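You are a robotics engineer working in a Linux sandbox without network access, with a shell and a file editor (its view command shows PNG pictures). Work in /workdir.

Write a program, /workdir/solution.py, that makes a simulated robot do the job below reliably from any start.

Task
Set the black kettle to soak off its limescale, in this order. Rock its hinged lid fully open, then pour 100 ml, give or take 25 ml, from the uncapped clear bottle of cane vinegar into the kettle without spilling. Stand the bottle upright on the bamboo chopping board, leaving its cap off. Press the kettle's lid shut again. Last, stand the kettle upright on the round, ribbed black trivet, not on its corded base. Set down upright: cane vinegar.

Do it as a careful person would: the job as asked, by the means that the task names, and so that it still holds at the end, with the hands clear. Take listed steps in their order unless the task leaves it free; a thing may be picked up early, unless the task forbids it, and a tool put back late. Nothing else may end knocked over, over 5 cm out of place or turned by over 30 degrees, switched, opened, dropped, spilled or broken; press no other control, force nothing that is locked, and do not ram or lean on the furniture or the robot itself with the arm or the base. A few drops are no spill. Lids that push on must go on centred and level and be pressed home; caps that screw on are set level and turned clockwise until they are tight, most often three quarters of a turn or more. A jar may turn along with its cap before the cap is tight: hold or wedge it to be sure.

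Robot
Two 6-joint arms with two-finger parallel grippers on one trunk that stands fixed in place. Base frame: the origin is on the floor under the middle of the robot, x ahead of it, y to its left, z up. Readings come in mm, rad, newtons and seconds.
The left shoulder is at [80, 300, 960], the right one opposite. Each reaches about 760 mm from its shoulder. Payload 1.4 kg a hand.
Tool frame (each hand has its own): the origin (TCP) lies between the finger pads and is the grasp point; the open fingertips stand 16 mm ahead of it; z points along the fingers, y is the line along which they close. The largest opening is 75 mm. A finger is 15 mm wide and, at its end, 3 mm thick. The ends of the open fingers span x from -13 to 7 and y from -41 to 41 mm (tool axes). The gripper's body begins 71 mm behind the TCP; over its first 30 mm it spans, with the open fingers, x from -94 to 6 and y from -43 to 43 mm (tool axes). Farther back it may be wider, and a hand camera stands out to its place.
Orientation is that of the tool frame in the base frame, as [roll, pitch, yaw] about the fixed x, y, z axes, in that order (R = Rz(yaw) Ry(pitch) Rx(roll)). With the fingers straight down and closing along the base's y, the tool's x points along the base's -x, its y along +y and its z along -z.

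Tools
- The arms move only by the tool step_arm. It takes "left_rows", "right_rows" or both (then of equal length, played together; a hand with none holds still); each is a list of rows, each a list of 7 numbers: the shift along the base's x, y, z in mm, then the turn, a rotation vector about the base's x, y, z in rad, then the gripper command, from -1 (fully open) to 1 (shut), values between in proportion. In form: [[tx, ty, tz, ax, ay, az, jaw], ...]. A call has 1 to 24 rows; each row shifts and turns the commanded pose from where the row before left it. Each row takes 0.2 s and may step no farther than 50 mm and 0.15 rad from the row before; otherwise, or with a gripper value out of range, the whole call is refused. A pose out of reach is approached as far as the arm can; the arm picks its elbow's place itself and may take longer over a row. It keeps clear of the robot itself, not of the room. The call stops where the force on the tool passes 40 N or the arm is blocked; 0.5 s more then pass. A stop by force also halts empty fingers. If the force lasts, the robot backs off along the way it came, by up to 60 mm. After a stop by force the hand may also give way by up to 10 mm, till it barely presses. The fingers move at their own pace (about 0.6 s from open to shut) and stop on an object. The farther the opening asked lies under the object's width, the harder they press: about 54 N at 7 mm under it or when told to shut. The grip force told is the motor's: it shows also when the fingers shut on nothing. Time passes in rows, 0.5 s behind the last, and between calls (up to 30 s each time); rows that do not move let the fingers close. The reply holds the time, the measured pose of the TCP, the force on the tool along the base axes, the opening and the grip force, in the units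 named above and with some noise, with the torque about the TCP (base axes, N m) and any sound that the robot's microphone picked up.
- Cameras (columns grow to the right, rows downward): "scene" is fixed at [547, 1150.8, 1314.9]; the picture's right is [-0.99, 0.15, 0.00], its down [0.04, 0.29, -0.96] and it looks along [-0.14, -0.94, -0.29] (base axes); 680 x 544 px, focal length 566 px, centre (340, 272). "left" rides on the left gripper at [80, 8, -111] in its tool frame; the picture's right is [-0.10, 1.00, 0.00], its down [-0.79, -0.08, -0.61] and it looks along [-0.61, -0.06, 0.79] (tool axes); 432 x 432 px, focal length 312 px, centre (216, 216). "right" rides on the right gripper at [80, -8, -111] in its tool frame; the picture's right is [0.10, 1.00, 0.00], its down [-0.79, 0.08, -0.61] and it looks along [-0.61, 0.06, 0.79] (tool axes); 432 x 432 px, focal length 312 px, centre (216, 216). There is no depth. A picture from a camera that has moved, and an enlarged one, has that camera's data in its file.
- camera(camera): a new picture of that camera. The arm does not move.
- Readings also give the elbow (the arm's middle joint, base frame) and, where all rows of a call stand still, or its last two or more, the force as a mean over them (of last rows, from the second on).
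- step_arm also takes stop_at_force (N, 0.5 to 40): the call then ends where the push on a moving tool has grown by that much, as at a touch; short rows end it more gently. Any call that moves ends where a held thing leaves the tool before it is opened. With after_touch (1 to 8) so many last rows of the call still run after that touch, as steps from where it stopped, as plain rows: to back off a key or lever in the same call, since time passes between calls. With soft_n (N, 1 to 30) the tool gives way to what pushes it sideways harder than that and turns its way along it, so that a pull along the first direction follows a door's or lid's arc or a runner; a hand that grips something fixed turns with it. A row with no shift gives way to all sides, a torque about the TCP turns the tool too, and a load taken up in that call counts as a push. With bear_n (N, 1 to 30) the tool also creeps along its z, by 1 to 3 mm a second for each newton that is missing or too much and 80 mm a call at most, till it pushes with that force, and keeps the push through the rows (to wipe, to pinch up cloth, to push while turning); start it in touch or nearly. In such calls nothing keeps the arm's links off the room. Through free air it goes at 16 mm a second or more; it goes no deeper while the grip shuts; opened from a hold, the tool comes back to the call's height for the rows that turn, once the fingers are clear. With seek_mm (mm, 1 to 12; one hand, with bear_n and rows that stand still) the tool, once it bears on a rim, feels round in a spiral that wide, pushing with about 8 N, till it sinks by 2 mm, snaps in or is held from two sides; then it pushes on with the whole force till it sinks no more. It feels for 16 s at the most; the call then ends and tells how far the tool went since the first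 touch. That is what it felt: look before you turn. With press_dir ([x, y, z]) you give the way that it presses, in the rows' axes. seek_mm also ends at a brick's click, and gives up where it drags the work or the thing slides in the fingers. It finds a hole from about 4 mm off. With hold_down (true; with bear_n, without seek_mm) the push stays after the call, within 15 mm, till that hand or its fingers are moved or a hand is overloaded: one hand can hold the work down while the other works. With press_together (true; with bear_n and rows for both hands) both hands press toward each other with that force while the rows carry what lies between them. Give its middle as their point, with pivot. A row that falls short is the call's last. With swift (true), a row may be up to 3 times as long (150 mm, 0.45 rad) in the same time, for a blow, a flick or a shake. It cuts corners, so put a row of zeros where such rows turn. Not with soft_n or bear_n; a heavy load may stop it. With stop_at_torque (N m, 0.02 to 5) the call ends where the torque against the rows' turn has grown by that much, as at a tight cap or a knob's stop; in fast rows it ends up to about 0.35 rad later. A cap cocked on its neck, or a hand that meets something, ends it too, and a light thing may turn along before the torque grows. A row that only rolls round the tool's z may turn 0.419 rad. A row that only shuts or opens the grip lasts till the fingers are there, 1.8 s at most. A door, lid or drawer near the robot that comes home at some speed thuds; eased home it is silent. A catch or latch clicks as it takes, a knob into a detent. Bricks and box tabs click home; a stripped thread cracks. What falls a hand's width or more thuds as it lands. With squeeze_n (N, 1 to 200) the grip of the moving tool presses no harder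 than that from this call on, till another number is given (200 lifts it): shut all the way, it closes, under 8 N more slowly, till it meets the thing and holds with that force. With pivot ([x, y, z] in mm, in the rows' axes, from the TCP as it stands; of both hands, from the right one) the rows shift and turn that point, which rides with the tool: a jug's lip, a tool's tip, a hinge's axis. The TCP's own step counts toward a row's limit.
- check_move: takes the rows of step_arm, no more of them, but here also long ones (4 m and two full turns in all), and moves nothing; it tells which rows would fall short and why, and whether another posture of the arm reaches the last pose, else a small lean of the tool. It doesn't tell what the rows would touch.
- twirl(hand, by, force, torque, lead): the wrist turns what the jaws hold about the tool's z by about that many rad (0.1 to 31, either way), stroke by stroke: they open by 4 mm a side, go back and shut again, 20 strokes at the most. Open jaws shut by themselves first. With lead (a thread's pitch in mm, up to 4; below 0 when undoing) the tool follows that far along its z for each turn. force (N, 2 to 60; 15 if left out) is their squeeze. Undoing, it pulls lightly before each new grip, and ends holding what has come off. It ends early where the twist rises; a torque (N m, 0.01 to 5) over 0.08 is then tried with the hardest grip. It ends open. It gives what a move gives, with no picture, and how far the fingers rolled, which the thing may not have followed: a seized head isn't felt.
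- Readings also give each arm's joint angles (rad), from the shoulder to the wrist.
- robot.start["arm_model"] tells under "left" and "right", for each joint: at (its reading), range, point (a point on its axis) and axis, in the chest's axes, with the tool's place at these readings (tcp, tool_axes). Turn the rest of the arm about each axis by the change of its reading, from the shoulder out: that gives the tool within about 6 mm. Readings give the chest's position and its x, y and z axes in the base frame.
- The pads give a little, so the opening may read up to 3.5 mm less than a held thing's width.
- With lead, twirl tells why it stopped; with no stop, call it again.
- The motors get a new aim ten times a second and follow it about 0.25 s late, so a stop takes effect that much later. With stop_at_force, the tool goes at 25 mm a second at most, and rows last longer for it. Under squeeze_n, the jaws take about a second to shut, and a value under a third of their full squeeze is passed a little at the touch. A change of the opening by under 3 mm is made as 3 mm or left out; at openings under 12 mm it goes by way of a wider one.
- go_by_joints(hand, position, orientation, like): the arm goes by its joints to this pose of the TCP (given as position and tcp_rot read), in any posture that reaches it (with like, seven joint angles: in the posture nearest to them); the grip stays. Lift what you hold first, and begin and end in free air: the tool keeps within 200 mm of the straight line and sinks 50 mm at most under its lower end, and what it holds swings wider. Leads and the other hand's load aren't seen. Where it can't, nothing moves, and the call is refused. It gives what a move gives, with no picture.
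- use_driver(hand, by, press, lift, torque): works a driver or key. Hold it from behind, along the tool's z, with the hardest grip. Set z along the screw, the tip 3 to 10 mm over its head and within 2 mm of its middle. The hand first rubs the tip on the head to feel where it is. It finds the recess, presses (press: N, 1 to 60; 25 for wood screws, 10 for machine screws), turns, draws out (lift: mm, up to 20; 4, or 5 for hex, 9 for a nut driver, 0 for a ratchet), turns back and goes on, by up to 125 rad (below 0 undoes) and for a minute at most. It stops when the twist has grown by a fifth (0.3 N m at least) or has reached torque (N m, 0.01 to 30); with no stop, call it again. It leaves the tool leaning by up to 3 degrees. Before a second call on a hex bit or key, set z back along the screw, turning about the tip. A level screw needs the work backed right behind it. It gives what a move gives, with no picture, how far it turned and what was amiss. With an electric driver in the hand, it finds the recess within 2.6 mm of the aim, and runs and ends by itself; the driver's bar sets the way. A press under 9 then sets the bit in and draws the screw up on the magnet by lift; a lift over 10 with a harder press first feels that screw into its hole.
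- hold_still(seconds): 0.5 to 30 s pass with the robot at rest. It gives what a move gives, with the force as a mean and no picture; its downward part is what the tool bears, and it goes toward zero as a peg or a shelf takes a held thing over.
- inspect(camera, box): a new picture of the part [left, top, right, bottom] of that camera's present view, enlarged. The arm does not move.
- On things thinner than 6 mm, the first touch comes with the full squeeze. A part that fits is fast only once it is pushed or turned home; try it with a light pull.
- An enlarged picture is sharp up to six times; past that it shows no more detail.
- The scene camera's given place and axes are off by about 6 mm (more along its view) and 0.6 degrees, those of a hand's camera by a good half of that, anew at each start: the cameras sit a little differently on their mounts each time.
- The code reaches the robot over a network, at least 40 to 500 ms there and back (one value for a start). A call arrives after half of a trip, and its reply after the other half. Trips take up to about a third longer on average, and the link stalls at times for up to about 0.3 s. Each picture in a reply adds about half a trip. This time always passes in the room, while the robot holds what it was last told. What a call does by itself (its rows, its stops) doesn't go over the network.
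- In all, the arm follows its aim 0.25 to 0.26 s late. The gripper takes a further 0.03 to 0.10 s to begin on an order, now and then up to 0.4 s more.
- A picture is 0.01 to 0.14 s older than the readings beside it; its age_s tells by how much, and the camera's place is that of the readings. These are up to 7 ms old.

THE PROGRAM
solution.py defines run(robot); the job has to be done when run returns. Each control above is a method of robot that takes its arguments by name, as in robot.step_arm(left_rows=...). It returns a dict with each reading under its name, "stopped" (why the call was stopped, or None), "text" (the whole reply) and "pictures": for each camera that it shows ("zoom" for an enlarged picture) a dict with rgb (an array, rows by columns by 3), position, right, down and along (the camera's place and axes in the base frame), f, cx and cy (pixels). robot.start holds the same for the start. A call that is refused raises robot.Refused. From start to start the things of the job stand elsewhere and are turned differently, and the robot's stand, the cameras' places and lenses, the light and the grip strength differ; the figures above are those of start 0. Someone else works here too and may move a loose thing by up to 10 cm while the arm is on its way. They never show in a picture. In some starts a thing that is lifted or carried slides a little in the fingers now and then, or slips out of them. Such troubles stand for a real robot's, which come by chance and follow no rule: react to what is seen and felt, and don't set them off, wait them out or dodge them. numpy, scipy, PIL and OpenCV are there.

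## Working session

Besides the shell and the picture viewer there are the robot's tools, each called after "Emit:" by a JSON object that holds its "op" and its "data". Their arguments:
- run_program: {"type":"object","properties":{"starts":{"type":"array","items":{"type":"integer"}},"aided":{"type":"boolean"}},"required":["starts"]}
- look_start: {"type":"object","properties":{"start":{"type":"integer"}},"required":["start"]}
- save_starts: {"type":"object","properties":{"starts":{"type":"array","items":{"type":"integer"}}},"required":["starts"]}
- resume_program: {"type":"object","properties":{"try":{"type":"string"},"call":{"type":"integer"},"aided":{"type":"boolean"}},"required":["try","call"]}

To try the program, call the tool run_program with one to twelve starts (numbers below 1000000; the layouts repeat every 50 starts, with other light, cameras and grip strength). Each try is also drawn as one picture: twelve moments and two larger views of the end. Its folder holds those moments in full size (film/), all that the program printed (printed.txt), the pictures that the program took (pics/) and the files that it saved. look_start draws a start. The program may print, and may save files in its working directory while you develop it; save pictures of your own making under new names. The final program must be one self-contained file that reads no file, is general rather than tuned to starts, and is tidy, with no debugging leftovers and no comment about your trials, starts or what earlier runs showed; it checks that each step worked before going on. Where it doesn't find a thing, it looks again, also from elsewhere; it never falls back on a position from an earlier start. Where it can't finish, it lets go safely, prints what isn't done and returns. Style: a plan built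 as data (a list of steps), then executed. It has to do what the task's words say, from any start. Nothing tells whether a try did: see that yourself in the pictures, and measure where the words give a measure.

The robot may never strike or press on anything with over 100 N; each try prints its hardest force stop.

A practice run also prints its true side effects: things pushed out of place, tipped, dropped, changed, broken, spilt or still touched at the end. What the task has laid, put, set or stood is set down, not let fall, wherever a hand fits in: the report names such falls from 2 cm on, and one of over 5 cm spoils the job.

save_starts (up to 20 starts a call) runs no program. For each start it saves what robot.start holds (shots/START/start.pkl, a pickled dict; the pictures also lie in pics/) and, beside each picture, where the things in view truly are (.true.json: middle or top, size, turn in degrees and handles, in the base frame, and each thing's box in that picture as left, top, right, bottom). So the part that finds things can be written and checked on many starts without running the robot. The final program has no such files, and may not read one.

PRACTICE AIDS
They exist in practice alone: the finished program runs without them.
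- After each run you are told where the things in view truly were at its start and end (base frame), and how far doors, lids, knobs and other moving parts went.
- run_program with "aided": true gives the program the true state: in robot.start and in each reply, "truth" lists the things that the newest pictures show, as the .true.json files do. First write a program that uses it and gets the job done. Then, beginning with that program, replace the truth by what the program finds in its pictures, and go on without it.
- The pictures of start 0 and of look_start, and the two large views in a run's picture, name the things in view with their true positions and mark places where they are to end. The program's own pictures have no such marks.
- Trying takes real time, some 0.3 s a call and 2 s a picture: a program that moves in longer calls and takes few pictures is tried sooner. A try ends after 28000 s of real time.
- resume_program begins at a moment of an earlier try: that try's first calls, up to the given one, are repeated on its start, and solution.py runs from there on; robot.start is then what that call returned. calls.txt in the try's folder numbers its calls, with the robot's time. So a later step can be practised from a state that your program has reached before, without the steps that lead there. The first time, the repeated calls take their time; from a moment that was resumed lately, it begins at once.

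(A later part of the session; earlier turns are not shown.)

```bash
cd /workdir; cat src/arm.py src/eyes.py
```

```text
# ---------------------------------------------------------------- moving an arm

STIFFNESS = np.array([80.0, 80.0, 80.0, 10.0, 10.0, 10.0])
SAFE_LOW = np.maximum(LOW + 0.01, [-9, -9, 0.42, -9, -9, -9])
SAFE_HIGH = HIGH - 0.01
FINGER_BALLS = np.array([[-3, 2, 8, 9], [-5, 4, -10, 11], [-14, 6, -35, 16], [-25, 6, -58, 20]], float)
HAND_BALLS = np.array([[-20, 24, -88, 27], [-20, -24, -88, 27], [-68, 24, -88, 27], [-68, -24, -88, 27],
                       [-44, 0, -135, 38], [-44, 0, -170, 42], [40, 0, -115, 18], [80, 0, -116, 28]], float)


class Trouble(Exception):
    """A step did not go as planned."""


class Link:
    """The robot's controls, with the newest readings kept at hand."""

    def __init__(self, robot):
        self.robot, self.start, self.state = robot, robot.start, robot.start

    def call(self, control, **arguments):
        try:
            reply = getattr(self.robot, control)(**arguments)
        except self.robot.Refused as refusal:
            with contextlib.suppress(self.robot.Refused):
                self.state = self.robot.hold_still(seconds=0.5)
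            raise Trouble(f"{control} was refused: {refusal}") from refusal
        if "left_position" in reply:
            self.state = reply
        return reply


@dataclass
class Load:
    """A thing in the fingers: the tool's pose where it was taken, its own pose in the tool frame, the fingers' gap."""

    thing: object
    home: np.ndarray
    seat: np.ndarray
    gap: float


def pose_of_joints(hand, q):
    return frame(*forward(hand, q)[::-1])


def joints_of_pose(hand, pose):
    return inverse(hand, pose[:3, 3], pose[:3, :3])


def between(a, b, share):
    rot = turn(share * rotvec(b[:3, :3] @ a[:3, :3].T)) @ a[:3, :3]
    return frame(rot, a[:3, 3] + share * (b[:3, 3] - a[:3, 3]))


def apart(a, b):
    return np.linalg.norm(b[:3, 3] - a[:3, 3]), np.linalg.norm(rotvec(b[:3, :3] @ a[:3, :3].T))


def shifted(pose, shift):
    return frame(position=shift) @ pose


def drawn_back(pose, distance, rise=0.0):
    return shifted(pose, rise * Z - distance * unit(pose[:3, 2] * (1, 1, 0)))


def sag(hand, q, weight, centre):
    """How far each joint gives under a weight (N) that hangs at a point of the tool frame."""
    points, axes, tcp, rot = chain(hand, q)
    torque = (np.cross(tcp + rot @ centre - points, -weight * Z) * axes).sum(1) / 1000
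    return torque / STIFFNESS


def counter_post(height):
    """The counter and what lies on it up to some height, as one very wide post."""
    return [[10300.0, 0.0, COUNTER + height, 10000.0]]


def arm_balls(hand, q, fingers=True):
    """The centres and radii of balls that enclose the hand and the forearm."""
    points, _, tcp, rot = chain(hand, q)
    balls = HAND_BALLS
    if fingers:
        side = FINGER_BALLS + (0, 37.5, 0, 0)
        balls = np.vstack([balls, side, side * (1, -1, 1, 1)])
    forearm = [points[3] + share * (points[2] - points[3]) for share in (0, 0.3, 0.6, 1)]
    return np.vstack([tcp + balls[:, :3] @ rot.T, forearm]), np.r_[balls[:, 3], [42] * 4]


def clearance(hand, q, posts, fingers=True):
    """The distance between the arm and each of some upright posts (x, y, top, radius)."""
    centres, radii = arm_balls(hand, q, fingers)
    aside = np.linalg.norm(centres[:, None, :2] - posts[:, :2], axis=2) - posts[:, 3]
    above = centres[:, 2:] - posts[:, 2]
    distance = np.hypot(np.maximum(aside, 0), np.maximum(above, 0)) + np.minimum(np.maximum(aside, above), 0)
    return (distance - radii[:, None]).min(0)


class Arm:
    """One arm. Poses are true ones: 'offsets' is what the camera has shown the joints' readings to be off by."""

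    def __init__(self, link, hand):
        self.link, self.hand = link, hand
        self.offsets, self.trim = np.zeros(6), np.zeros(6)
        self.load, self.weight, self.centre, self.way_out = None, 0.0, np.zeros(3), None
        self.jaw, self.order, self.slack = -1.0, self.read(), 1.0
        self.goal = self.pose()

    def reading(self, name):
        return self.link.state[f"{self.hand}_{name}"]

    def read(self):
        return frame(Rotation.from_euler("xyz", self.reading("tcp_rot")).as_matrix(), self.reading("position"))

    def joints(self):
        return joints_of_pose(self.hand, self.read())

    def pose(self, change=0.0):
        return pose_of_joints(self.hand, self.joints() + self.offsets + change)

    def correct(self, change):
        self.goal = pose_of_joints(self.hand, joints_of_pose(self.hand, self.goal) + change)
        self.offsets = self.offsets + change

    def radial(self, point):
        return np.degrees(np.arctan2(*(point - BASE[self.hand])[1::-1]))

    def order_for(self, pose, share=1.0):
        q = joints_of_pose(self.hand, pose) - self.offsets
        return q + self.trim - sag(self.hand, q, share * self.weight, self.centre)

    def room(self, pose):
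        """How far the joints stay from their limits at a pose (rad); below 0 it is out of reach."""
        q = joints_of_pose(self.hand, pose)
        if np.linalg.norm(forward(self.hand, q)[0] - pose[:3, 3]) > 0.5:
            return -1.0
        return min((q - self.offsets - SAFE_LOW).min(), (SAFE_HIGH - q + self.offsets).min())

    def clear(self, pose, posts, fingers=True):
        return clearance(self.hand, joints_of_pose(self.hand, pose), posts, fingers).min()

    def parts(self):
        """Convex parts that enclose the arm and its load as they are now."""
        corners = np.vstack([ring(1.0, -0.6, 6), ring(1.0, 0.6, 6)])
        centres, radii = arm_balls(self.hand, self.joints() + self.offsets)
        balls = [centre + radius * corners for centre, radius in zip(centres, radii)]
        return balls + (self.load.thing.parts(*[self.pose() @ self.load.seat] * 2) if self.load else [])

    def strained(self, order):
        """Whether a load keeps the tool so far from an ordered pose that rows ending there may count as blocked."""
        q = joints_of_pose(self.hand, order)
        resting = q + self.offsets - self.trim + sag(self.hand, q, self.weight, self.centre)
        length, angle = apart(order, pose_of_joints(self.hand, resting))
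        return self.weight > 0 and max(length / 70, angle / 0.18) > self.slack

    def halted(self, why):
        """Go on from where a stop has left the arm. Once blocked under a load, it carries loads by its joints."""
        self.order, self.goal, self.trim = self.read(), self.pose(), np.zeros(6)
        if self.weight > 0 and "blocked" in why:
            self.slack = 0.0
        return Trouble(f"the {self.hand} arm stopped: {why}")

    def play(self, poses, **options):
        """Go through up to 24 ordered poses in one call."""
        poses = [self.order, *poses]
        rows = [[*(b - a)[:3, 3].tolist(), *rotvec(b[:3, :3] @ a[:3, :3].T).tolist(), self.jaw]
                for a, b in zip(poses, poses[1:])]
        try:
            reply = self.link.call("step_arm", **{f"{self.hand}_rows": rows}, **options)
        except Trouble:
            self.order = min(poses, key=lambda pose: np.dot(apart(pose, self.read()), (1, 200)))
            self.goal = self.pose()
            raise
        self.order = poses[-1]
        if reply["stopped"]:
            raise self.halted(reply["stopped"])
        if "out of reach" in reply["text"]:
            trouble = self.halted("out of reach")
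            self.anchor(self.order_for(self.goal))
            raise trouble

    def send(self, orders, step=40.0, swing=0.12, **options):
        """Run through joint orders in steps of at most so many mm and rad: as rows or, under strain, by the joints."""
        poses = [self.order]
        for q in orders:
            start, end = poses[-1], pose_of_joints(self.hand, np.clip(q, SAFE_LOW, SAFE_HIGH))
            length, angle = apart(start, end)
            count = max(1, int(np.ceil(max(length / step, angle / swing))))
            poses += [between(start, end, (k + 1) / count) for k in range(count)]
        for batch in (poses[first:first + 24] for first in range(1, len(poses), 24)):
            if options or not self.strained(batch[-1]):
                self.play(batch, **options)
                continue
            for pose in batch:
                self.anchor(joints_of_pose(self.hand, pose))

    def line(self, poses, step=40.0, swing=0.12):
        """Poses along straight lines from the present goal through the given ones."""
        path = [self.goal]
        for end in poses:
            length, angle = apart(path[-1], end)
            count = max(1, int(np.ceil(max(length / step, angle / swing))))
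            path += [between(path[-1], end, (k + 1) / count) for k in range(count)]
        return path[1:]

    def follow(self, poses, step=30.0, swing=0.1, **options):
        path = self.line(poses, step, swing)
        self.goal = path[-1]
        self.send([self.order_for(pose) for pose in path], min(49.0, 2 * step), min(0.148, 2 * swing), **options)

    def travel(self, pose, posts):
        """Go by the joints, on the shortest of a few routes that keeps clear of the posts."""
        def steps(stops):
            return [a + (b - a) * (k + 1) / count for a, b in zip(stops, stops[1:])
                    for count in [int(np.abs(b - a).max() / 0.08) + 1] for k in range(count)]

        def detours(q):
            stops = [q - (0, 0.2, 0, 0, 0, 0), q - (0, 0.45, 0, 0, 0, 0), np.r_[q[0], -0.45, 1.3, 1.4, 0, 0]]
            ahead = [(chain(self.hand, stop)[0][-1] - BASE[self.hand]) @ heading(stop[0]) for stop in stops]
            return [[]] + [[stop] for stop, wrist in zip(stops, ahead) if wrist > 30]

        start, end = joints_of_pose(self.hand, self.goal), joints_of_pose(self.hand, pose)
        routes = sorted((steps([start, *a, *b, end]) for a in detours(start) for b in detours(end)), key=len)
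        first, last = (clearance(self.hand, q, posts) - 6 for q in (start, end))

        def spare(route):
            gain = 2.0 * np.arange(len(route))[:, None]
            wanted = np.minimum(np.minimum(first + gain, last + gain[::-1]), 35)
            return (np.array([clearance(self.hand, q, posts) for q in route]) - wanted).min()

        route = next((route for route in routes if spare(route) >= 0), None) or max(routes, key=spare)
        self.link.note("route", self, route, spare(route), posts)
        self.goal, self.trim = pose, np.zeros(6)
        self.send([q - self.offsets for q in route], 49.0, 0.148)

    def retrim(self, share):
        """Take up a share of what the soft joints are short of the goal."""
        self.trim = self.trim + share * (joints_of_pose(self.hand, self.goal) - self.offsets - self.joints())

    def settle(self, within=1.5, tries=3):
        for _ in range(tries):
            length, angle = apart(self.pose(), self.goal)
            if length < within and angle < within / 120:
                break
            self.retrim(0.9)
            self.send([self.order_for(self.goal)], 12.0, 0.05)

    def anchor(self, order):
        """Give the arm a joint order as an absolute pose, so that no error is left over from earlier rows."""
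        pose = pose_of_joints(self.hand, np.clip(order, SAFE_LOW, SAFE_HIGH))
        reply = self.link.call("go_by_joints", hand=self.hand, position=pose[:3, 3].tolist(),
                               orientation=Rotation.from_matrix(pose[:3, :3]).as_euler("xyz").tolist(),
                               like=list(self.reading("joint angles")))
        self.order = pose
        if reply["stopped"]:
            raise self.halted(reply["stopped"])

    def grip(self, jaw, **options):
        """Open or shut the fingers; returns their gap."""
        self.jaw = float(jaw)
        reply = self.link.call("step_arm", **{f"{self.hand}_rows": [[0.0] * 6 + [self.jaw]]}, **options)
        if "out of reach" in reply["text"]:
            self.anchor(joints_of_pose(self.hand, self.order))
        return self.reading("finger_gap")


# ---------------------------------------------------------------- looking

WORK_AREA = ((320, 840), (-480, 330))
BOARD_SIZE = (460, 372)
STEADY, SHAKY = 0.003, 0.04
FINGER = np.array([[-50.6, 39.9, -35.2], [-18.5, 37.9, 1.7], [-5.6, 37.8, 15.8], [6.2, 38.2, 16.6],
                   [4.8, 41.0, 14.2], [5.0, 45.4, -11.3], [5.8, 57.4, -41.7]])

# The joints' readings are off in ways that turn the hand more than they shift it, and by some play besides.
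OFFSET_MODES = np.radians([[0, 1.9, -2.4, 2.4, 0, 0], [-0.9, 0, 0, 0, 1.7, 0], [0, 0, 0, 0, 0, 2.5]])
JOINT_PLAY = np.radians([0.3, 0.3, 0.4, 0.6, 0.6, 0.5])


def peaks(scores, places, spacing, count):
    """The numbers of the highest scores whose places lie some way apart, the best first."""
    scores, found = scores.copy(), []
    for _ in range(count):
        found.append(np.argmax(scores))
        scores[np.linalg.norm(places - places[found[-1]], axis=1) < spacing] = -np.inf
    return found


def search(picture, thing):
    """A thing at its likeliest places within the work area, the best first."""
    (x0, x1), (y0, y1) = WORK_AREA
    places = np.mgrid[x0:x1:thing.grain, y0:y1:thing.grain].reshape(2, -1).T
    facing = np.arctan2(*(picture.pose[:2, 3] - places).T[::-1])
    poses = np.tile(np.eye(4), (len(places), 1, 1))
    poses[:, :3, :3] = Rotation.from_rotvec(np.outer(facing, Z)).as_matrix()
    poses[:, :2, 3], poses[:, 2, 3] = places, COUNTER
    to_camera = np.linalg.inv(picture.pose) @ poses
    model = to_camera[np.argmin(np.linalg.norm(places - places.mean(0), axis=1))]
    changes = to_camera @ np.linalg.inv(model)
    scores = scan(picture, thing.round_marks((model, model)), (model, model), changes, 0.4 * thing.grain)
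    return [thing.at(poses[peak]) for peak in peaks(scores, places, 60.0, 5)]


def slid(picture, thing, marks_of, slack, depth):
    """The thing where a picture bears out its marks best: within slack (mm) sideways and depth along the view."""
    span, sight = np.arange(-slack, slack + 1, 0.7 * thing.grain), unit(thing.centre() - picture.pose[:3, 3])
    shifts = np.array([(u, v, 0) + w * sight for u in span for v in span for w in np.arange(-depth, depth + 1, 20)])
    changes, here = np.tile(np.eye(4), (len(shifts), 1, 1)), thing.seen_from(picture.pose)
    changes[:, :3, 3] = shifts @ picture.pose[:3, :3]
    best = shifts[np.argmax(scan(picture, marks_of(here), here, changes, 0.7 * thing.grain))]
    return thing.at(shifted(thing.pose, best), thing.lid)


def turnings(picture, kettle):
    """The kettle turned as it is, and in those ways in which it and its lid cover the most dark and least light."""
    grey = cv2.GaussianBlur(picture.rgb.mean(2).astype(np.float32), (0, 0), 1) + 10
    own = np.median(sample(grey, picture.project(kettle.place() + np.mgrid[-40:41:8, -40:41:8, 20:181:16].T)))
    dark = picture.seen * np.clip(4 * np.log(1.6 * own / grey), -1, 1)
    ways = list(itertools.product((0.0, LID_OPEN), np.radians(range(0, 360, 5))))
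    guesses = [kettle.at(kettle.moved((0, 0, yaw)), lid) for lid, yaw in ways]
    scores = np.array([dark[picture.cover(guess.parts(*guess.seen_from(picture.pose)))].sum() for guess in guesses])
    tops = peaks(scores, np.array([heading(yaw) + lid * Z for lid, yaw in ways]), 0.33, 8)
    return [guesses[k] for k in (0, len(ways) // 2, *tops) if scores[k] > scores.max() - 0.12 * abs(scores.max())]


def locate(picture, thing, slack, depth, wobble):
    """A sighting of the thing near its pose, or None. Wobble (rad) is the doubt about how the camera points."""
    thing = slid(picture, thing, thing.marks, slack, depth)

    def posed(x):
        return thing.at(nudged(thing.pose, x, thing.middle * Z), thing.lid + x[6])

    spread = np.r_[30, 30, 0.5 + 0.3 * depth, wobble, wobble, np.array([0.25, 0.02]) * thing.has_front + 1e-4]
    x, share = fit([picture], thing.marks, lambda x: posed(x).seen_from(picture.pose), np.zeros(7), spread,
                   (8, 5, 3, 2, 1.5))
    found = posed(x)
    found.share, found.picture, found.view = share, picture, found.seen_from(picture.pose)[0]
    return found if share >= Thing.least_share else None


def recognise(guesses, close_up, wobble, depth=60.0):
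    """A sighting from the first of some guesses at a thing's place that a close picture bears out, or None."""
    for guess in guesses:
        picture = close_up(guess)
        guess = slid(picture, guess, guess.round_marks, 30.0, depth)
        rivals = turnings(picture, guess) if guess.has_front else [guess]
        found = [locate(picture, rival, 15.0, depth, wobble) for rival in rivals]
        found = [rival for rival in found if rival and rival.genuine(picture)]
        if found:
            return max(found, key=lambda r: (r.share - 0.4) * len(r.marks(r.seen_from(picture.pose))[0].points))
    return None


def free_spot(picture, near):
    """A place on the chopping board with bare wood all round it, or None."""
    level, cell = COUNTER + LEDGE, 4.0
    colours = cv2.GaussianBlur(np.log(picture.rgb.astype(np.float32) + 8), (0, 0), 1)
    pixels = picture.project(np.mgrid[400:800:10, -400:200:10, level:level + 1].reshape(3, -1).T)
    plain = sample(colours, pixels)[sample(picture.seen, pixels, cv2.BORDER_CONSTANT) > 0.99]
    red, green, blue = (colours - np.median(plain[plain[:, 1] >= np.median(plain[:, 1])], 0)).transpose(2, 0, 1)
    wood = picture.seen * ((red - blue > 0.09) & (red - green > 0.03) & (red > -0.5))
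    u, v = np.mgrid[-520:520:cell, -520:520:cell]
    sizes = [tuple(int((side + rim) / cell) | 1 for side in BOARD_SIZE) for rim in (-48, 0, 48)]

    def board_at(yaw):
        places = u[..., None] * heading(yaw) + v[..., None] * heading(yaw + np.pi / 2) + (580, 380, level)
        bare = sample(wood, picture.project(places), cv2.BORDER_CONSTANT)
        core, whole, wider = (cv2.boxFilter(bare, -1, size, normalize=False, borderType=cv2.BORDER_CONSTANT)
                              for size in sizes)
        scores = (2 * whole - core - wider) / (np.prod(sizes[1]) - np.prod(sizes[0]))
        middle = np.unravel_index(np.argmax(scores), scores.shape)
        inside = (abs(v - v[middle]) < BOARD_SIZE[0] / 2 - 20) & (abs(u - u[middle]) < BOARD_SIZE[1] / 2 - 20)
        return scores[middle], places, ((bare > 0.5) & inside).astype(np.uint8)

    score, places, bare = max(map(board_at, np.arange(0, np.pi, np.pi / 60)), key=lambda board: board[0])
    room = cell * cv2.distanceTransform(cv2.medianBlur(bare, 7), cv2.DIST_L2, 5)
    best = np.unravel_index(np.argmax(np.minimum(room, 70) - 0.12 * np.linalg.norm(places - near, axis=2)), room.shape)
    return places[best] if score > 0.12 and room[best] > 36 else None


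class SceneCamera:
    """The fixed camera: it finds things anywhere on the counter, to a centimetre or two."""

    def __init__(self, link):
        self.link = link
        self.whole = Picture(link.start["pictures"]["scene"])
        self.given = self.whole.pose

    def take(self):
        return Picture(self.link.call("camera", camera="scene")["pictures"]["scene"], self.whole.pose)

    def zoom(self, points):
        pixels, size = self.whole.project(points), np.array(self.whole.rgb.shape[1::-1])
        low = np.clip(pixels.min(0), 0, size - 20)
        box = [int(v) for v in (*low, *np.clip(pixels.max(0), low + 20, size))]
        return Picture(self.link.call("inspect", camera="scene", box=box)["pictures"]["zoom"], self.whole.pose)

    def close_up(self, thing):
        corners = np.array([(s, 0, t) for s in (-1, 1) for t in (-1, 1)]) * thing.size
        return self.zoom(thing.centre() + corners)

    def find(self, thing):
        """The best sighting of a thing, where it was or anywhere else; None if there is none."""
        found = [] if thing.pose is None else [recognise([thing], self.close_up, STEADY, 20.0)]
        if not any(sighting and sighting.share > 0.62 for sighting in found):
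            area = [(x, y, z) for x in WORK_AREA[0] for y in WORK_AREA[1] for z in (COUNTER, COUNTER + 260)]
            found.append(recognise(search(self.zoom(area), thing), self.close_up, STEADY))
        return max(found, key=lambda sighting: sighting.share if sighting else 0)

    def confirm(self, thing, covering, depth):
        """A sighting of a thing near its pose, or None. What the covering parts hide is left out."""
        picture = self.close_up(thing)
        picture.hide([carry(np.linalg.inv(picture.pose), part) for part in covering])
        return locate(picture, thing, 30.0, depth, STEADY)

    def shift_since(self, sighting, covering):
        """How far a thing has moved since a sighting (mm)."""
        before = sighting.at(self.whole.pose @ sighting.view, sighting.lid)
        found = self.confirm(before, covering, 0.0)
        self.link.note("unmoved", found, before)
        return np.linalg.norm(found.place() - before.place()) if found else np.inf

    def calibrate(self, found):
        """Things of known size show how the camera truly points."""
        spread = np.concatenate([[4, 4, 4, 0.007, 0.007, 0.007]] + [[40, 40, 0.1]] * len(found))

        def pixels(thing, view):
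            return self.whole.pixels(carry(view, thing.corners()))

        def misses(x):
            camera = np.linalg.inv(nudged(self.given, x[:6]))
            off = [pixels(thing, camera @ thing.moved(x[6 + 3 * k:])) - pixels(thing, thing.view)
                   for k, thing in enumerate(found)]
            return np.r_[np.ravel(off) / 0.3, x / spread]

        x = least_squares(misses, 0 * spread, x_scale=spread).x
        self.whole.pose = nudged(self.given, x[:6])
        for k, thing in enumerate(found):
            thing.pose = thing.moved(x[6 + 3 * k:])


class HandCamera:
    """The camera on a gripper: it shows where a thing is from the fingers, and how the hand truly points."""

    def __init__(self, link, arm):
        self.link, self.arm, self.doubt = link, arm, 1.0
        side = 1 if arm.hand == "left" else -1
        right, along = unit([-0.0975 * side, 0.9952, 0]), np.array([-0.6093, -0.0597 * side, 0.7907])
        along = unit(along - right * (along @ right))
        self.mount = frame(np.c_[right, np.cross(along, right), along], [80.3, 8 * side, -110.8])

    def shoot(self):
        return self.link.call("camera", camera=self.arm.hand)["pictures"][self.arm.hand]

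    def calibrate(self):
        """The open fingers' outlines, at the start and now, show how the camera sits on its mount."""
        run = np.r_[0, np.cumsum(np.linalg.norm(np.diff(FINGER, axis=0), axis=1))]
        at = np.arange(0.5, run[-1] - 1, 1.5)
        a, b = (np.stack([np.interp(at + d, run, c) for c in FINGER.T], 1) for d in (0, 0.5))
        marks = Marks(np.vstack([a, a * (1, -1, 1)]), np.vstack([b, (2 * a - b) * (1, -1, 1)]))
        pictures = [Picture(self.link.start["pictures"][self.arm.hand]), Picture(self.shoot())]

        def to_camera(x):
            return [np.linalg.inv(nudged(self.mount, x))] * 2

        guesses = np.array([(*shift, 0, 0, 0) for shift in itertools.product(range(-16, 17, 2), repeat=3)], float)
        changes = np.array([to_camera(guess)[0] for guess in guesses]) @ self.mount
        scores = sum(scan(picture, [marks], to_camera(np.zeros(6)), changes, 2.0) for picture in pictures)
        x, share = fit(pictures, lambda _: [marks], to_camera, guesses[np.argmax(scores)],
                       [2.5, 2.5, 2.5, 0.004, 0.004, 0.004], (5, 3, 2, 1.5, 1))
        if share > 0.5:
            self.mount = nudged(self.mount, x)

    def take(self):
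        """A picture in which the gripper counts as unseen."""
        picture = Picture(self.shoot(), self.arm.pose() @ self.mount)
        finger = np.vstack([FINGER, [[6, 66, -60], [-60, 66, -70], [-60, 40, -45]]])
        finger = finger + Y * (self.arm.reading("finger_gap") - 75) / 2
        body = [[8, -90, -64], [8, 90, -64], [-90, 90, -80], [-90, -90, -80]]
        picture.hide([carry(np.linalg.inv(self.mount), part) for part in (finger, finger * (1, -1, 1), body)])
        return picture

    def find_front(self, thing):
        """Correct which way a thing and its lid are turned, however far off that is."""
        found = recognise([thing], lambda _: self.take(), SHAKY)
        self.link.note("front", found and np.degrees([wrap(found.yaw() - thing.yaw()), found.lid, found.share / 57.3]))
        if found:
            thing.pose, thing.lid = frame(turn(found.yaw() * Z), thing.place()), found.lid

    def look(self, thing, slack, twist=0.1, swing=0.03):
        """Correct a thing's pose and the arm's offsets from a picture.
        Slack (mm), twist and swing (rad) are the doubts about the thing's place, yaw and lid."""
        arm, picture = self.arm, self.take()
        modes = np.linalg.cholesky(self.doubt ** 2 * OFFSET_MODES.T @ OFFSET_MODES + np.diag(JOINT_PLAY ** 2))
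        here = thing.seen_from(picture.pose)
        middle = carry(here[0], thing.middle * Z)
        span = np.linspace(-1, 1, 29) * (0.03 + 0.08 * self.doubt + 2 * slack / middle[2])
        steps = np.array([(*(1.3 * slack * depth * unit(middle)), u, v, 0.05 * self.doubt * roll)
                          for u in span for v in span for roll in (-1, 0, 1) for depth in (-1, 0, 1)])
        changes = np.tile(np.eye(4), (len(steps), 1, 1))
        changes[:, :3, :3], changes[:, :3, 3] = Rotation.from_rotvec(steps[:, 3:]).as_matrix(), steps[:, :3]
        scores = scan(picture, thing.marks(here), here, changes, 2.0)
        spread = np.r_[np.ones(6), slack, slack, np.array([twist, swing]) * thing.has_front + 1e-4]

        def to_camera(x):
            return thing.seen_from(arm.pose(modes @ x[:6]) @ self.mount, x[6:])

        def fit_from(peak, yaw):
            def misses(x):
                off = carry(to_camera(x)[0], thing.corners()) - carry(changes[peak] @ here[0], thing.corners())
                return np.r_[(off / (1.4, 1.4, 8)).ravel(), x / spread]

            start = least_squares(misses, np.zeros(10), x_scale=spread, max_nfev=8).x + yaw * np.eye(10)[8]
            return fit([picture], thing.marks, to_camera, start, spread, (7, 6, 4, 3, 2, 1.5, 1.2))

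        best, *others = peaks(scores, steps[:, 3:5], 0.025, 9)
        fits = [fit_from(best, yaw) for yaw in (0, 2 * twist, -2 * twist)[:3 if thing.has_front and twist > 0.1 else 1]]
        if fits[0][1] < 0.66:
            fits += [fit_from(peak, 0) for peak in others]
        x, share = max(fits, key=lambda outcome: outcome[1] - 0.004 * np.sum((outcome[0] / spread) ** 2))
        self.link.note("look", picture, to_camera(x), thing, x, spread, share)
        if share < thing.least_share or np.abs(x / spread).max() > 5:
            raise Trouble(f"the {thing.name} is not where it was last seen")
        arm.correct(modes @ x[:6])
        thing.pose, thing.lid, thing.doubt = thing.moved(x[6:]), thing.lid + x[9], 0.0
        self.doubt = 0.3

    def look_at_load(self):
        """Correct the pose that the held thing has in the fingers."""
        load, picture = self.arm.load, self.take()

        def seat_of(x):
            return frame(turn(x[3:]), x[:3]) @ load.seat

        def to_camera(x):
            return [np.linalg.inv(self.mount) @ seat_of(x)] * 2

        here = to_camera(np.zeros(6))
        guesses = np.array([(u, 0, v + 0.2 * u, 0, a, 0) for u in range(-12, 61, 2) for v in range(-8, 9, 2)
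                            for a in (-0.08, -0.04, 0, 0.04, 0.08)])
        changes = np.array([to_camera(guess)[0] for guess in guesses]) @ np.linalg.inv(here[0])
        best = guesses[np.argmax(scan(picture, load.thing.marks(here), here, changes, 2.0))]
        x, share = fit([picture], load.thing.marks, to_camera, best, [25, 1, 6, 0.01, 0.04, 0.01], (4, 3, 2, 1.5))
        self.link.note("seat", picture, to_camera(x), load.thing, x, share)
        if share < load.thing.least_share:
            raise Trouble(f"the {load.thing.name} does not sit in the fingers as it should")
        load.seat = seat_of(x * (1, 0, 1, 0, 1, 0))
```

```bash
cd /workdir; cat src/things.py src/vis.py; cat src/dev5.py mk.sh res.py
```

```text
# ---------------------------------------------------------------- the things of the job

COUNTER = 900.0
HINGE, KNOB, LID_OPEN = np.array([58.0, 0, 199]), np.array([-16.0, 0, 222]), np.radians(82)
HANDLE = np.array([[55, 0, 178], [96, 0, 182.3], [111.3, 0, 176], [120.6, 0, 162], [122.6, 0, 139],
                   [127, 0, 70], [121.4, 0, 55], [109.6, 0, 46], [70, 0, 35]])
SWITCH = heading(np.radians(-61.5))
RIM, LIP, LEDGE = 196.0, 203.0, 18.0
RIB_PITCH = 20.4


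def lid_frame(angle):
    return nudged(np.eye(4), np.r_[0, 0, 0, 0, angle, 0], HINGE)


def turned_part(*profile, count=48, centre=(0, 0)):
    return np.vstack([ring(radius, height, count, centre) for radius, height in profile])


class Thing:
    """Something that stands upright. Its origin is the middle of its foot; 'pose' is where it was last seen,
    and 'doubt' (mm) is 0 once a hand has looked at it there. A sighting has its pose in the camera's axes, 'view',
    and the 'share' of its marks that were found. 'taper' (mm) is how far the fingers' gap may change in one grip."""

    name, radius, middle, size, grain = "", 0.0, 0.0, 0.0, 0.0
    body, cover, has_front, least_share, taper = [], [], False, 0.45, 3.0

    def __init__(self):
        self.pose, self.lid, self.doubt = None, 0.0, 0.0
        self.view, self.share = None, 0.0

    def at(self, pose, lid=0.0):
        other = copy.copy(self)
        other.pose, other.lid = pose, lid
        return other

    def place(self):
        return self.pose[:3, 3]

    def centre(self):
        return carry(self.pose, self.middle * Z)

    def stand(self, level):
        self.pose = frame(turn(self.yaw() * Z), (*self.pose[:2, 3], level))

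    def yaw(self):
        return np.arctan2(self.pose[1, 0], self.pose[0, 0])

    def moved(self, x):
        return nudged(self.pose, np.r_[x[0], x[1], 0, 0, 0, x[2]])

    def seen_from(self, camera, x=np.zeros(4)):
        fixed = np.linalg.inv(camera) @ self.moved(x)
        return fixed, fixed @ lid_frame(self.lid + x[3])

    def parts(self, fixed, moving):
        return [carry(fixed, part) for part in self.body] + [carry(moving, part) for part in self.cover]

    def corners(self):
        return turned_part((self.radius, 0), (self.radius, 1.8 * self.middle), count=4)

    def genuine(self, picture):
        return True

    def posts(self):
        """Upright cylinders that enclose the thing: x, y, top, radius."""
        own = np.array(self.own_posts(), float)
        return np.c_[carry(self.pose, own[:, :3]), own[:, 3]]


class Kettle(Thing):
    """Its x axis points to the handle, where the lid's hinge is too."""

    name, radius, middle, size, grain, has_front = "kettle", 70.0, 135.0, 190.0, 6.0, True

    def __init__(self):
        super().__init__()
        k = np.arange(160) + 0.5
        height, a = 1 - k / 80, k * np.pi * (3 - 5 ** 0.5)
        ball = 11.2 * np.c_[np.sqrt(1 - height ** 2) * np.cos(a), np.sqrt(1 - height ** 2) * np.sin(a), height]
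        pot = turned_part((76, 0), (78.4, 2.5), (78.6, 14), (73.9, 65), (69.4, 105), (58.6, 195), count=64)
        spout = np.array([[-82.3, 2, 195], [-82.3, -2, 195], [-53, 27, 195], [-53, -27, 195], [-63, 0, 161],
                          [-56, 22, 170], [-56, -22, 170]])
        lever = np.array([SWITCH * r + np.cross(Z, SWITCH) * s + Z * z
                          for r in (97, 122) for s in (-11, 11) for z in (19.5, 25.5)])
        dome = turned_part((58.6, 197.5), (58.6, 200.8), (50, 204.4), (23, 208.4), (8, 210.3))
        dome[:, 0] = np.maximum(dome[:, 0], -38)
        cap = turned_part((7, 217), (11.5, 219), (12.5, 222), (11.4, 224.8), (7, 226.7), count=24, centre=KNOB[:2])
        stem = turned_part((5.1, 207), (5.1, 219), count=16, centre=KNOB[:2])
        self.body = [pot, spout, lever] + [np.vstack([a + ball, b + ball]) for a, b in zip(HANDLE, HANDLE[1:])]
        self.cover = [dome, cap, stem]

    def marks(self, to_camera):
        swing = np.linalg.inv(to_camera[0]) @ to_camera[1]
        steps = [5.0, 3.5, 3.0] + [5.0] * (len(self.body) - 3) + [4.0, 2.0, 2.0]
        points, onward, part = outline(self.parts(np.eye(4), swing), lambda p: carry(to_camera[0], p), steps)
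        moving, back = part >= len(self.body), np.linalg.inv(swing)
        points[moving], onward[moving] = carry(back, points[moving]), carry(back, onward[moving])
        return [Marks(points, onward, moving=moving)]

    def round_marks(self, to_camera):
        points, onward, _ = outline([self.body[0]], lambda p: carry(to_camera[0], p), [7.0])
        return [Marks(points, onward)]

    def own_posts(self):
        lid = carry(lid_frame(self.lid), np.vstack([ring(46, 204, 10), [[0, 0, 205]]]))
        return [[0, 0, 200, 62], [0, 0, 150, 69], [0, 0, 80, 78], [-68, 0, 196, 15], [75, 0, 192, 12],
                [98, 0, 193, 12], [118, 0, 178, 13], [126, 0, 135, 12], [*(110 * SWITCH[:2]), 27, 17],
                [*carry(lid_frame(self.lid), KNOB + 5 * Z), 12], *[[*(p + 13 * np.sin(self.lid) * Z), 13] for p in lid]]


class Bottle(Thing):
    """Clear glass: known by the tint of its outline, the label's blue stripes and the white ring on its neck."""

    name, radius, middle, size, grain, least_share, taper = "bottle", 25.0, 100.0, 135.0, 3.0, 0.36, 6.0

    def __init__(self):
        super().__init__()
        self.body = [turned_part((26, 0), (29, 4), (29, 116), (27.2, 126), (22.9, 140), (13.7, 166)),
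                     turned_part((13.1, 160), (13.1, LIP))]

    def marks(self, to_camera):
        points, onward, _ = outline(self.body, lambda p: carry(to_camera[0], p), [3.5, 3.5])
        label = (points[:, 2] > 25) & (points[:, 2] < 105)
        glass = ~label & (np.abs(points[:, 2] - 183) > 5)
        found = [Marks(points[glass], onward[glass], "glass", contrast=0.14),
                 Marks(points[label][::2], onward[label][::2], contrast=0.35, signed=False, weight=0.4)]
        eye = np.linalg.inv(to_camera[0])[:3, 3]
        for radius, height, layer, width, contrast, arcs in ((29.2, 98.8, "blue", 3.4, 0.45, (0, np.pi)),
                                                             (29.2, 31.4, "blue", 3.4, 0.45, (0,)),
                                                             (15.8, 183.0, "grey", 2.5, 0.3, (0,))):
            a = np.concatenate([arc + np.linspace(-1.15, 1.15, 17) for arc in arcs]) + np.arctan2(eye[1], eye[0])
            arc, ahead = (np.c_[radius * np.cos(b), radius * np.sin(b), np.full(len(a), height)] for b in (a, a + 0.03))
            found.append(Marks(arc, ahead, layer, width, contrast, weight=len(arcs) * 0.8))
        return found

    round_marks = marks

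    def own_posts(self):
        return [[0, 0, 135, 29], [0, 0, 160, 23], [0, 0, LIP, 16]]


class Trivet(Thing):
    """A dark ring, told from the kettle's corded base by its ribs."""

    name, radius, middle, size, grain = "trivet", 90.0, 12.0, 130.0, 5.0

    def marks(self, to_camera):
        hoop = turned_part((87.5, 10), (90, 12), (90, 16), (87.5, LEDGE), count=64)
        points, onward, _ = outline([hoop], lambda p: carry(to_camera[0], p), [5.0])
        return [Marks(points, onward, contrast=0.4)]

    round_marks = marks

    def genuine(self, picture):
        grid = np.mgrid[-64:65:2, -64:65:2].reshape(2, -1).T.astype(float)
        grid = grid[np.hypot(*grid.T) < 64]
        top = carry(self.view, np.c_[grid, np.full(len(grid), 15.0)])
        grey = sample(picture.layer("grey", 0.6), picture.pixels(top))
        phases = np.array([heading(a)[:2] for a in np.arange(0, np.pi, 0.02)]) @ grid.T * 2 * np.pi / RIB_PITCH
        waves = [np.exp(1j * k * phases) @ (grey - grey.mean()) / len(grid) for k in (1, 2, 3, 4)]
        return np.linalg.norm(waves, axis=0).max() > 0.25 * grey.std()

    def landing(self):
        """Where to stand a thing on it: a little behind its middle, as a foot may hang over the counter's edge."""
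        return self.place() + 18 * X + LEDGE * Z

    def own_posts(self):
        return [[0, 0, LEDGE, 90]]


# ---------------------------------------------------------------- pictures and model fitting

def frame(rot=np.eye(3), position=(0, 0, 0)):
    matrix = np.eye(4)
    matrix[:3, :3], matrix[:3, 3] = rot, position
    return matrix


def carry(matrix, points):
    return np.asarray(points) @ matrix[:3, :3].T + matrix[:3, 3]


def nudged(pose, step, about=(0, 0, 0)):
    """A pose shifted by step[:3] and turned by step[3:6] round one of its own points (world axes)."""
    rot, centre = turn(step[3:6]), carry(pose, about)
    return frame(rot, centre - rot @ centre + step[:3]) @ pose


def ring(radius, height, count=48, centre=(0, 0)):
    a = np.arange(count) * 2 * np.pi / count
    return np.c_[centre[0] + radius * np.cos(a), centre[1] + radius * np.sin(a), np.full(count, height)]


class Picture:
    """A picture with its camera's pose; 'layers' holds the maps that edges and lines are sought in."""

    MIXES = {"grey": (1, 1, 1), "blue": (-5.5, -0.5, 4.5), "glass": (4, -5, 4)}

    def __init__(self, data, pose=None):
        u, _, vt = np.linalg.svd(np.c_[data["right"], data["down"], data["along"]])
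        self.rgb, self.pose = data["rgb"], frame(u @ vt, data["position"]) if pose is None else pose
        self.f, self.centre = data["f"], np.array([data["cx"] - 0.5, data["cy"] - 0.5])
        self.seen = np.ones(self.rgb.shape[:2], np.float32)
        light = self.rgb.astype(np.float32) + 14
        light /= light.mean((0, 1))
        self.light = light / cv2.GaussianBlur(light.mean(2), (0, 0), 14)[..., None]
        self.layers = {}

    def layer(self, name, blur):
        if (name, blur) not in self.layers:
            self.layers[name, blur] = cv2.GaussianBlur(self.light @ np.float32(self.MIXES[name]) / 3, (0, 0), blur)
        return self.layers[name, blur]

    def pixels(self, local):
        return self.centre + self.f * local[..., :2] / np.maximum(local[..., 2:], 5.0)

    def project(self, points):
        return self.pixels(carry(np.linalg.inv(self.pose), points))

    def cover(self, parts):
        """Which pixels convex parts, given in the camera's axes, cover."""
        covered = np.zeros(self.seen.shape, np.uint8)
        for part in parts:
            cv2.fillConvexPoly(covered, cv2.convexHull(self.pixels(part).round().astype(np.int32)), 1)
        return covered > 0

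    def hide(self, parts):
        if parts:
            self.seen = self.seen * (1 - cv2.dilate(self.cover(parts).astype(np.uint8), np.ones((9, 9))))


def sample(image, pixels, border=cv2.BORDER_REPLICATE):
    flat = np.ascontiguousarray(pixels, np.float32).reshape(-1, 2)
    padded = np.zeros((len(flat) // 512 + 1, 512, 2), np.float32)
    padded.reshape(-1, 2)[:len(flat)] = flat
    values = cv2.remap(image, padded, None, cv2.INTER_LINEAR, borderMode=border)
    return values.reshape(-1, *image.shape[2:])[:len(flat)].reshape(*pixels.shape[:-1], *image.shape[2:])


def outline(parts, local_of, step):
    """Points on the joint outline of convex parts: (point, a point farther along it, part number).

    The outside lies to the same side of each pair. local_of takes a part's points to camera axes.
    """
    hulls, found = [], []
    for k, part in enumerate(parts):
        local = local_of(part)
        flat = (1000 * local[:, :2] / np.maximum(local[:, 2:], 5.0)).astype(np.float32)
        order = cv2.convexHull(flat, returnPoints=False)[:, 0]
        hulls.append(flat[order])
        corners = part[np.r_[order, order[0]]]
        run = np.r_[0, np.cumsum(np.linalg.norm(np.diff(corners, axis=0), axis=1))]
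        at = np.arange(step[k] / 2, run[-1], step[k])
        pair = [np.stack([np.interp(at + d, run, c, period=run[-1]) for c in corners.T], 1) for d in (0, 1.0, -1.0)]
        found.append(np.c_[pair[0], pair[0] + (pair[1] - pair[2]) / 2, np.full(len(at), k)])
    found = np.vstack(found)
    local = local_of(found[:, :3])
    flat, keep = 1000 * local[:, :2] / np.maximum(local[:, 2:], 5.0), local[:, 2] > 30
    for k, hull in enumerate(hulls):
        side = np.roll(hull, -1, 0) - hull
        side /= np.linalg.norm(side, axis=1, keepdims=True) + 1e-9
        offset = flat[:, None] - hull
        depth = (side[:, 0] * offset[..., 1] - side[:, 1] * offset[..., 0]).min(1)
        keep &= (found[:, 6] == k) | (depth < -200 / local[:, 2])
    return found[keep, :3], found[keep, 3:6], found[keep, 6].astype(int)


class Marks:
    """Model points to be matched: each is an edge (width 0) or a line of some width (mm) in a layer."""

    def __init__(self, points, onward, layer="grey", width=0.0, contrast=0.5, moving=None, signed=True, weight=1.0):
        self.points, self.onward, self.layer, self.width, self.contrast = points, onward, layer, width, contrast
        self.signed, self.weight = signed, weight
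        self.moving = np.zeros(len(points), bool) if moving is None else moving


def evidence(picture, marks, pixels, normals, width, blur):
    """How well each pixel shows the mark: 1 for the expected contrast or more, 0 for none."""
    image = picture.layer(marks.layer, blur)
    if marks.width:
        out = normals * (0.5 * width + 1.2 * blur + 0.4)
        middle = sample(image, pixels)
        rise = np.minimum(middle - sample(image, pixels + out), middle - sample(image, pixels - out))
    else:
        out = normals * (1.2 * blur)
        rise = sample(image, pixels + out) - sample(image, pixels - out)
    return (rise if marks.signed else np.abs(rise)) / marks.contrast


def placed(picture, marks, to_camera):
    """Pixels, normals and pixels per mm of marks; to_camera holds the fixed and the moving part's transform."""
    both = np.stack([marks.points, marks.onward])
    local = np.where(marks.moving[:, None], carry(to_camera[1], both), carry(to_camera[0], both))
    here, there = picture.pixels(local)
    along = there - here
    along /= np.linalg.norm(along, axis=1, keepdims=True) + 1e-9
    return here, np.c_[along[:, 1], -along[:, 0]], picture.f / np.maximum(local[0, :, 2], 5.0)


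class Match:
    """Where a picture shows some marks, sought across each of them within a reach (mm) of where they should be."""

    def __init__(self, picture, marks, to_camera, reach):
        pixels, normals, scale = placed(picture, marks, to_camera)
        span = max(2.0, reach * np.median(scale))
        shifts = np.linspace(-span, span, 2 * int(np.ceil(span * 2)) + 1)
        probes = pixels[:, None] + shifts[:, None] * normals[:, None]
        seen = sample(picture.seen, probes, cv2.BORDER_CONSTANT) > 0.99
        score = seen * evidence(picture, marks, probes, normals[:, None], (marks.width * scale)[:, None, None], 0.9)
        peak, inner = np.zeros_like(score), score[:, 1:-1]
        peak[:, 1:-1] = (inner >= score[:, :-2]) & (inner > score[:, 2:]) & seen[:, 2:] & seen[:, :-2]
        best = np.argmax(peak * np.tanh(np.maximum(score, 0)) * (1 - 0.5 * (shifts / span) ** 2), 1)
        best, rows = np.clip(best, 1, len(shifts) - 2), np.arange(len(best))
        a, b, c = (score[rows, best + d] for d in (-1, 0, 1))
        offset = shifts[best] + (shifts[1] - shifts[0]) * np.clip(0.5 * (a - c) / (a - 2 * b + c - 1e-9), -1, 1)
        self.picture, self.marks, self.normals = picture, marks, normals
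        self.pixels = pixels + offset[:, None] * normals
        self.weight = peak[rows, best] * np.clip(b, 0, 1) * (b > 0.25)
        self.span, self.noise = np.full(len(best), span), np.hypot(0.6, 0.6 * scale)
        self.tried = seen[:, len(shifts) // 2].sum()
        self.hits = ((self.weight > 0) & (np.abs(offset) < np.maximum(1.2, 1.3 * scale))).sum()

    def misses(self, to_camera):
        return ((placed(self.picture, self.marks, to_camera)[0] - self.pixels) * self.normals).sum(1)


def fit(pictures, marks_of, pose_of, start, spread, reaches):
    """Robust least-squares fit of parameters to pictures, with a Gaussian prior round zero.

    pose_of(x) gives a thing's transforms to the camera, and marks_of(transforms) its marks. In each round the marks
    are sought within the next of the reaches (mm). Returns the parameters and the best picture's share of hits.
    """
    x, spread = np.array(start, float), np.asarray(spread, float)
    for reach in reaches:
        here = pose_of(x)
        all_marks = [marks for marks in marks_of(here) if len(marks.points)]
        if not all_marks:
            return x, 0.0
        by_picture = [[Match(picture, marks, here, reach) for marks in all_marks] for picture in pictures]
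        matches = sum(by_picture, [])

        def misses(to_camera):
            return np.concatenate([match.misses(to_camera) for match in matches])

        weight, noise, span = np.hstack([(match.weight, match.noise, match.span) for match in matches])
        miss, step = misses(here), np.zeros(len(x))
        slopes = np.stack([(misses(pose_of(x + 0.01 * d)) - miss) * 100 for d in np.diag(spread)], 1)
        for width in (1.0, 0.6, 0.4, 0.3):
            w = weight / noise ** 2 / (1 + ((miss + slopes @ step) / np.maximum(width * span, 0.6)) ** 2) ** 2
            normal = slopes.T @ (slopes * w[:, None]) + np.eye(len(x))
            step = -np.linalg.solve(normal, slopes.T @ (w * miss) + x / spread)
        x = x + step * spread
    return x, max(sum(m.hits for m in found) / max(sum(m.tried for m in found), 25) for found in by_picture)


def scan(picture, all_marks, to_camera, changes, blur):
    """The mean evidence for a thing's marks under each of many rigid changes, given in the camera's axes."""
    scores = []
    for marks in (marks for marks in all_marks if len(marks.points)):
        _, normals, scale = placed(picture, marks, to_camera)
        local = np.where(marks.moving[:, None], carry(to_camera[1], marks.points), carry(to_camera[0], marks.points))
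        local, parts = local.astype(np.float32), []
        for part in np.array_split(changes.astype(np.float32), len(changes) // 2000 + 1):
            pixels = picture.pixels(local @ part[:, :3, :3].transpose(0, 2, 1) + part[:, None, :3, 3])
            seen = sample(picture.seen, pixels, cv2.BORDER_CONSTANT)
            found = np.tanh(evidence(picture, marks, pixels, normals, (marks.width * scale)[:, None], blur))
            parts.append((seen * np.maximum(found, -0.3)).mean(1) / (0.5 + 0.5 * seen.mean(1)))
        scores.append(np.concatenate(parts))
    return np.average(scores, 0, [marks.weight for marks in all_marks if len(marks.points)])

import pickle, traceback
PEEK=True
def kaxis(T): return np.array(T['kettle']['centre'][:2])-28*heading(np.radians(T['kettle']['yaw']))[:2]
NOTES=[]
def out(*a): NOTES.append(' '.join(str(v) for v in a))
class DevLink(Link):
    def __init__(s, robot):
        super().__init__(robot); s.log = [('start', {}, dict(robot.start), {})]; s.n = 0; s.job=None
    def call(s, name, **kw):
        t0=__import__('time').time(); r = super().call(name, **kw); s.n += 1; dt=__import__('time').time()-t0
        if dt>7: out('  slow',s.n,name,len(kw.get('right_rows',[])),'%.0f s real'%dt,'%.1f sim'%(r.get('t',0)-s.log[-1][2].get('t',0)))
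        if r.get('stopped') or 'out of reach' in r['text']: out('  !!', s.n, r.get('stopped') or 'out of reach')
        if 'heard' in r['text']: out('  heard', s.n, [l for l in r['text'].split('\n') if 'heard' in l])
        s.log.append((name, kw, dict(r), {}))
        return r
    def mark(s, tag=''):
        j=s.job; st={'job':{k:v for k,v in j.__dict__.items() if k not in ('link','scene','left','right','eyes','kettle','trivet','bottle','things','sightings')}}
        st['ss']={k.name:(v.pose,v.lid,v.view) for k,v in j.sightings.items() if v}
        for k in ('left','right','kettle','trivet','bottle'): st[k]={a:b for a,b in getattr(j,k).__dict__.items() if a not in ('link','body','cover','picture','load')}
        for a,e in j.eyes.items(): st['eye'+a.hand]={k:v for k,v in e.__dict__.items() if k not in ('link','arm')}
        st['scene']=j.scene.whole.pose; w=dict(s.start['pictures']['scene']); w['rgb']=w['rgb'].shape; st['whole']=w
        s.log[-1][3]['state']=pickle.dumps(st); out('MARK', s.n, 't', s.state['t'], tag)
    def save(s):
        o = []
        for name, kw, r, cmd in s.log:
            r = dict(r); r['pictures'] = {c: {k: (cv2.imencode('.png', v)[1] if k == 'rgb' else v) for k, v in p.items()} for c, p in (r.get('pictures') or {}).items()}
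            o.append((name, kw, r, cmd))
        pickle.dump(o, open('log.pkl', 'wb')); open('notes.txt','w').write('\n'.join(NOTES)+'\n')
    def truth(s):
        T = {}
        for _, _, r, _ in s.log:
            for x in r.get('truth') or []: T[x['name'] + ('_top' if 'top' in x else '')] = x
        return T
    def err(s,t):
        T=s.truth(); k={'bottle':'cane vinegar bottle'}.get(t.name,t.name)
        if k not in T: return ''
        c=kaxis(T) if k=='kettle' else T[k]['centre'][:2]
        return f"err {(t.place()[:2]-c).round()} tilt {T[k]['tilt']}"+(' yaw %.0f lid %.0f/%s'%(np.degrees(wrap(t.yaw()-np.radians(T[k]['yaw']))),np.degrees(t.lid),T.get('kettle lid',{}).get('now')) if k=='kettle' else '')
    def overlay(s,pic,tc,thing):
        im=cv2.resize((255*(pic.rgb/255.)**.75).astype(np.uint8),None,fx=1.5,fy=1.5,interpolation=cv2.INTER_CUBIC)
        h=cv2.resize(pic.seen,im.shape[1::-1])<.5; im[h]=im[h]*0.8+np.array([0,0,50])
        for m,c in zip(thing.marks(tc),[(255,0,0),(255,128,0),(255,255,0),(255,255,0),(255,0,255)]):
            if len(m.points):
                for p in placed(pic,m,tc)[0]: cv2.circle(im,tuple(int(round(v)) for v in np.clip((p+.5)*1.5-.5,-999,2999)),1,c,-1)
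        cv2.imwrite('o%03d_%s.jpg'%(s.n,thing.name),im[:,:,::-1])
    def peek(s,P,half=150):
        s.job.scene.zoom(np.asarray(P)+np.array([(a,0,b) for a in (-1,1) for b in (-1,1)])*half)
    def note(s,tag,*a):
        if tag=='look':
            pic,tc,t,x,spread,share=a; s.overlay(pic,tc,t); s.log[-1][3]['fit']=(t.name,tc,np.packbits(pic.seen>.5))
            out('   look',s.n,t.name,'share %.2f'%share,'x',(x/spread).round(1),s.err(t.at(t.moved(x[6:]),t.lid+x[9])))
        elif tag=='seat':
            pic,tc,t,x,share=a; s.overlay(pic,tc,t); out('   seat',s.n,'share %.2f'%share,x[:3].round(1),np.degrees(x[3:]).round(1))
        elif tag=='survey':
            for t in a[0]: out('   survey',s.n,t.name,'%.2f'%t.share,t.place().round(),s.err(t)); s.overlay(t.picture,(t.view,t.view@lid_frame(t.lid)),t)
        elif tag=='route':
            arm,route,spare,posts=a; c=min(clearance(arm.hand,q,posts[1:]).min() for q in route) if len(posts)>1 else 99
            if spare<0 or c<20: out('   route',s.n,arm.hand,len(route),'spare %.0f things %.0f'%(spare,c))
        elif tag=='unmoved':
            f,t=a; out('   unmoved',s.n,t.name,f and ('%.2f'%f.share,(f.place()-t.place()).round()))
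            if f: s.overlay(f.picture,(f.view,f.view@lid_frame(f.lid)),f)
        elif tag in ('pinch','down'):
            say(a[0],tag)
            if PEEK and tag=='down': s.peek((a[0].pose()@a[0].load.seat)[:3,3]+80*Z,130); t=a[0].load.thing; out('     ',s.err(t.at(a[0].pose()@a[0].load.seat)),'foot %.0f'%(a[0].pose()@a[0].load.seat)[2,3])
        elif tag=='hauled':
            T=s.truth().get('kettle'); e=a[0].pose(); out('   hauled',s.n,e[:3,3].round(),(e-a[0].goal)[:3,3].round(),a[0].reading('finger_gap'),T and (T['centre'],T['tilt']))
        elif tag=='weigh':
            g,pn,tr=a; W=g@tr/(pn@tr); m=(W[0::2]+W[1::2])/2
            out('   weigh',s.n,'%.3f sd %.3f'%(m.mean(),m.std(ddof=1)),'joints',(g[:,1:4]/pn[1:4]).mean(0),'band %.2f'%((W[0::2]-W[1::2]).mean()/2))
        elif tag=='tip':
            arm,held,tilt=a; say(arm,'tip %.1f at %.2f'%(tilt,tilt_of(arm.pose()@held)))
            if PEEK:
                s.peek(s.job.kettle.place()+Z*230,170); b=s.truth().get('cane vinegar bottle')
                if b: out('     true tilt',b['tilt'],'err',(carry(arm.pose()@held,101.5*Z)-b['centre']).round())
        elif tag=='sink':
            if not NOTES[-1].startswith('   sink'): out('   sink',s.n)
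            NOTES[-1]+=' %d:%.1f(%.0f)'%a
        elif tag=='trouble': out('TROUBLE',s.n,[f.name for f in traceback.extract_tb(__import__('sys').exc_info()[2])][1:],__import__('sys').exc_info()[1]); s.call('camera',camera='scene')
        else: out('  ',tag,s.n,*[np.round(v,2) if isinstance(v,(float,np.ndarray)) else v for v in a])
def say(a, tag=''):
    e = a.pose(); g = a.goal
    out('  ',tag,a.link.n, 't', a.link.state['t'], 'p', e[:3, 3].round(), 'off', (e - g)[:3, 3].round(1), np.degrees(rotvec(e[:3, :3] @ g[:3, :3].T)).round(1), 'lag %.0f' % apart(a.read(), a.order)[0], 'gap', a.reading('finger_gap'),'ofs',np.degrees(a.offsets).round(1))
def main(d,j,first=0,last=99):
    for words,step in PLAN[first:last]:
        if not carry_out(j,words,step): print('NOT DONE',words); return
        d.mark(step.__name__)
def run(robot):
    np.set_printoptions(precision=2, suppress=True, linewidth=220)
    d = DevLink(robot); st=pickle.loads(STATE) if 'STATE' in globals() else None
    if st: w=st['whole']; w['rgb']=np.zeros(w['rgb'],np.uint8); d.start={'pictures':{'scene':w}}
    j=d.job=Job(d)
    if st:
        j.__dict__.update(st['job']); j.scene.whole.pose=st['scene']
        for k in ('left','right','kettle','trivet','bottle'): getattr(j,k).__dict__.update(st[k])
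        for a,e in j.eyes.items(): e.__dict__.update(st['eye'+a.hand])
        for k,v in st['ss'].items(): t=j.sightings[getattr(j,k)]=getattr(j,k).at(*v[:2]); t.view=v[2]
    try: main(d, j, *globals().get('STEPS',()))
    except Exception: traceback.print_exc(file=__import__('sys').stdout)
    finally: d.save()
#!/bin/bash
cat src/kin.py src/vis.py src/arm.py src/things.py src/eyes.py src/job.py src/dev5.py "$@" > solution.py
import pickle,sys
L=pickle.load(open(f'/workdir/runs/{sys.argv[1]}/log.pkl','rb'))
print('STATE=',repr(L[int(sys.argv[2])][3]['state']))
```

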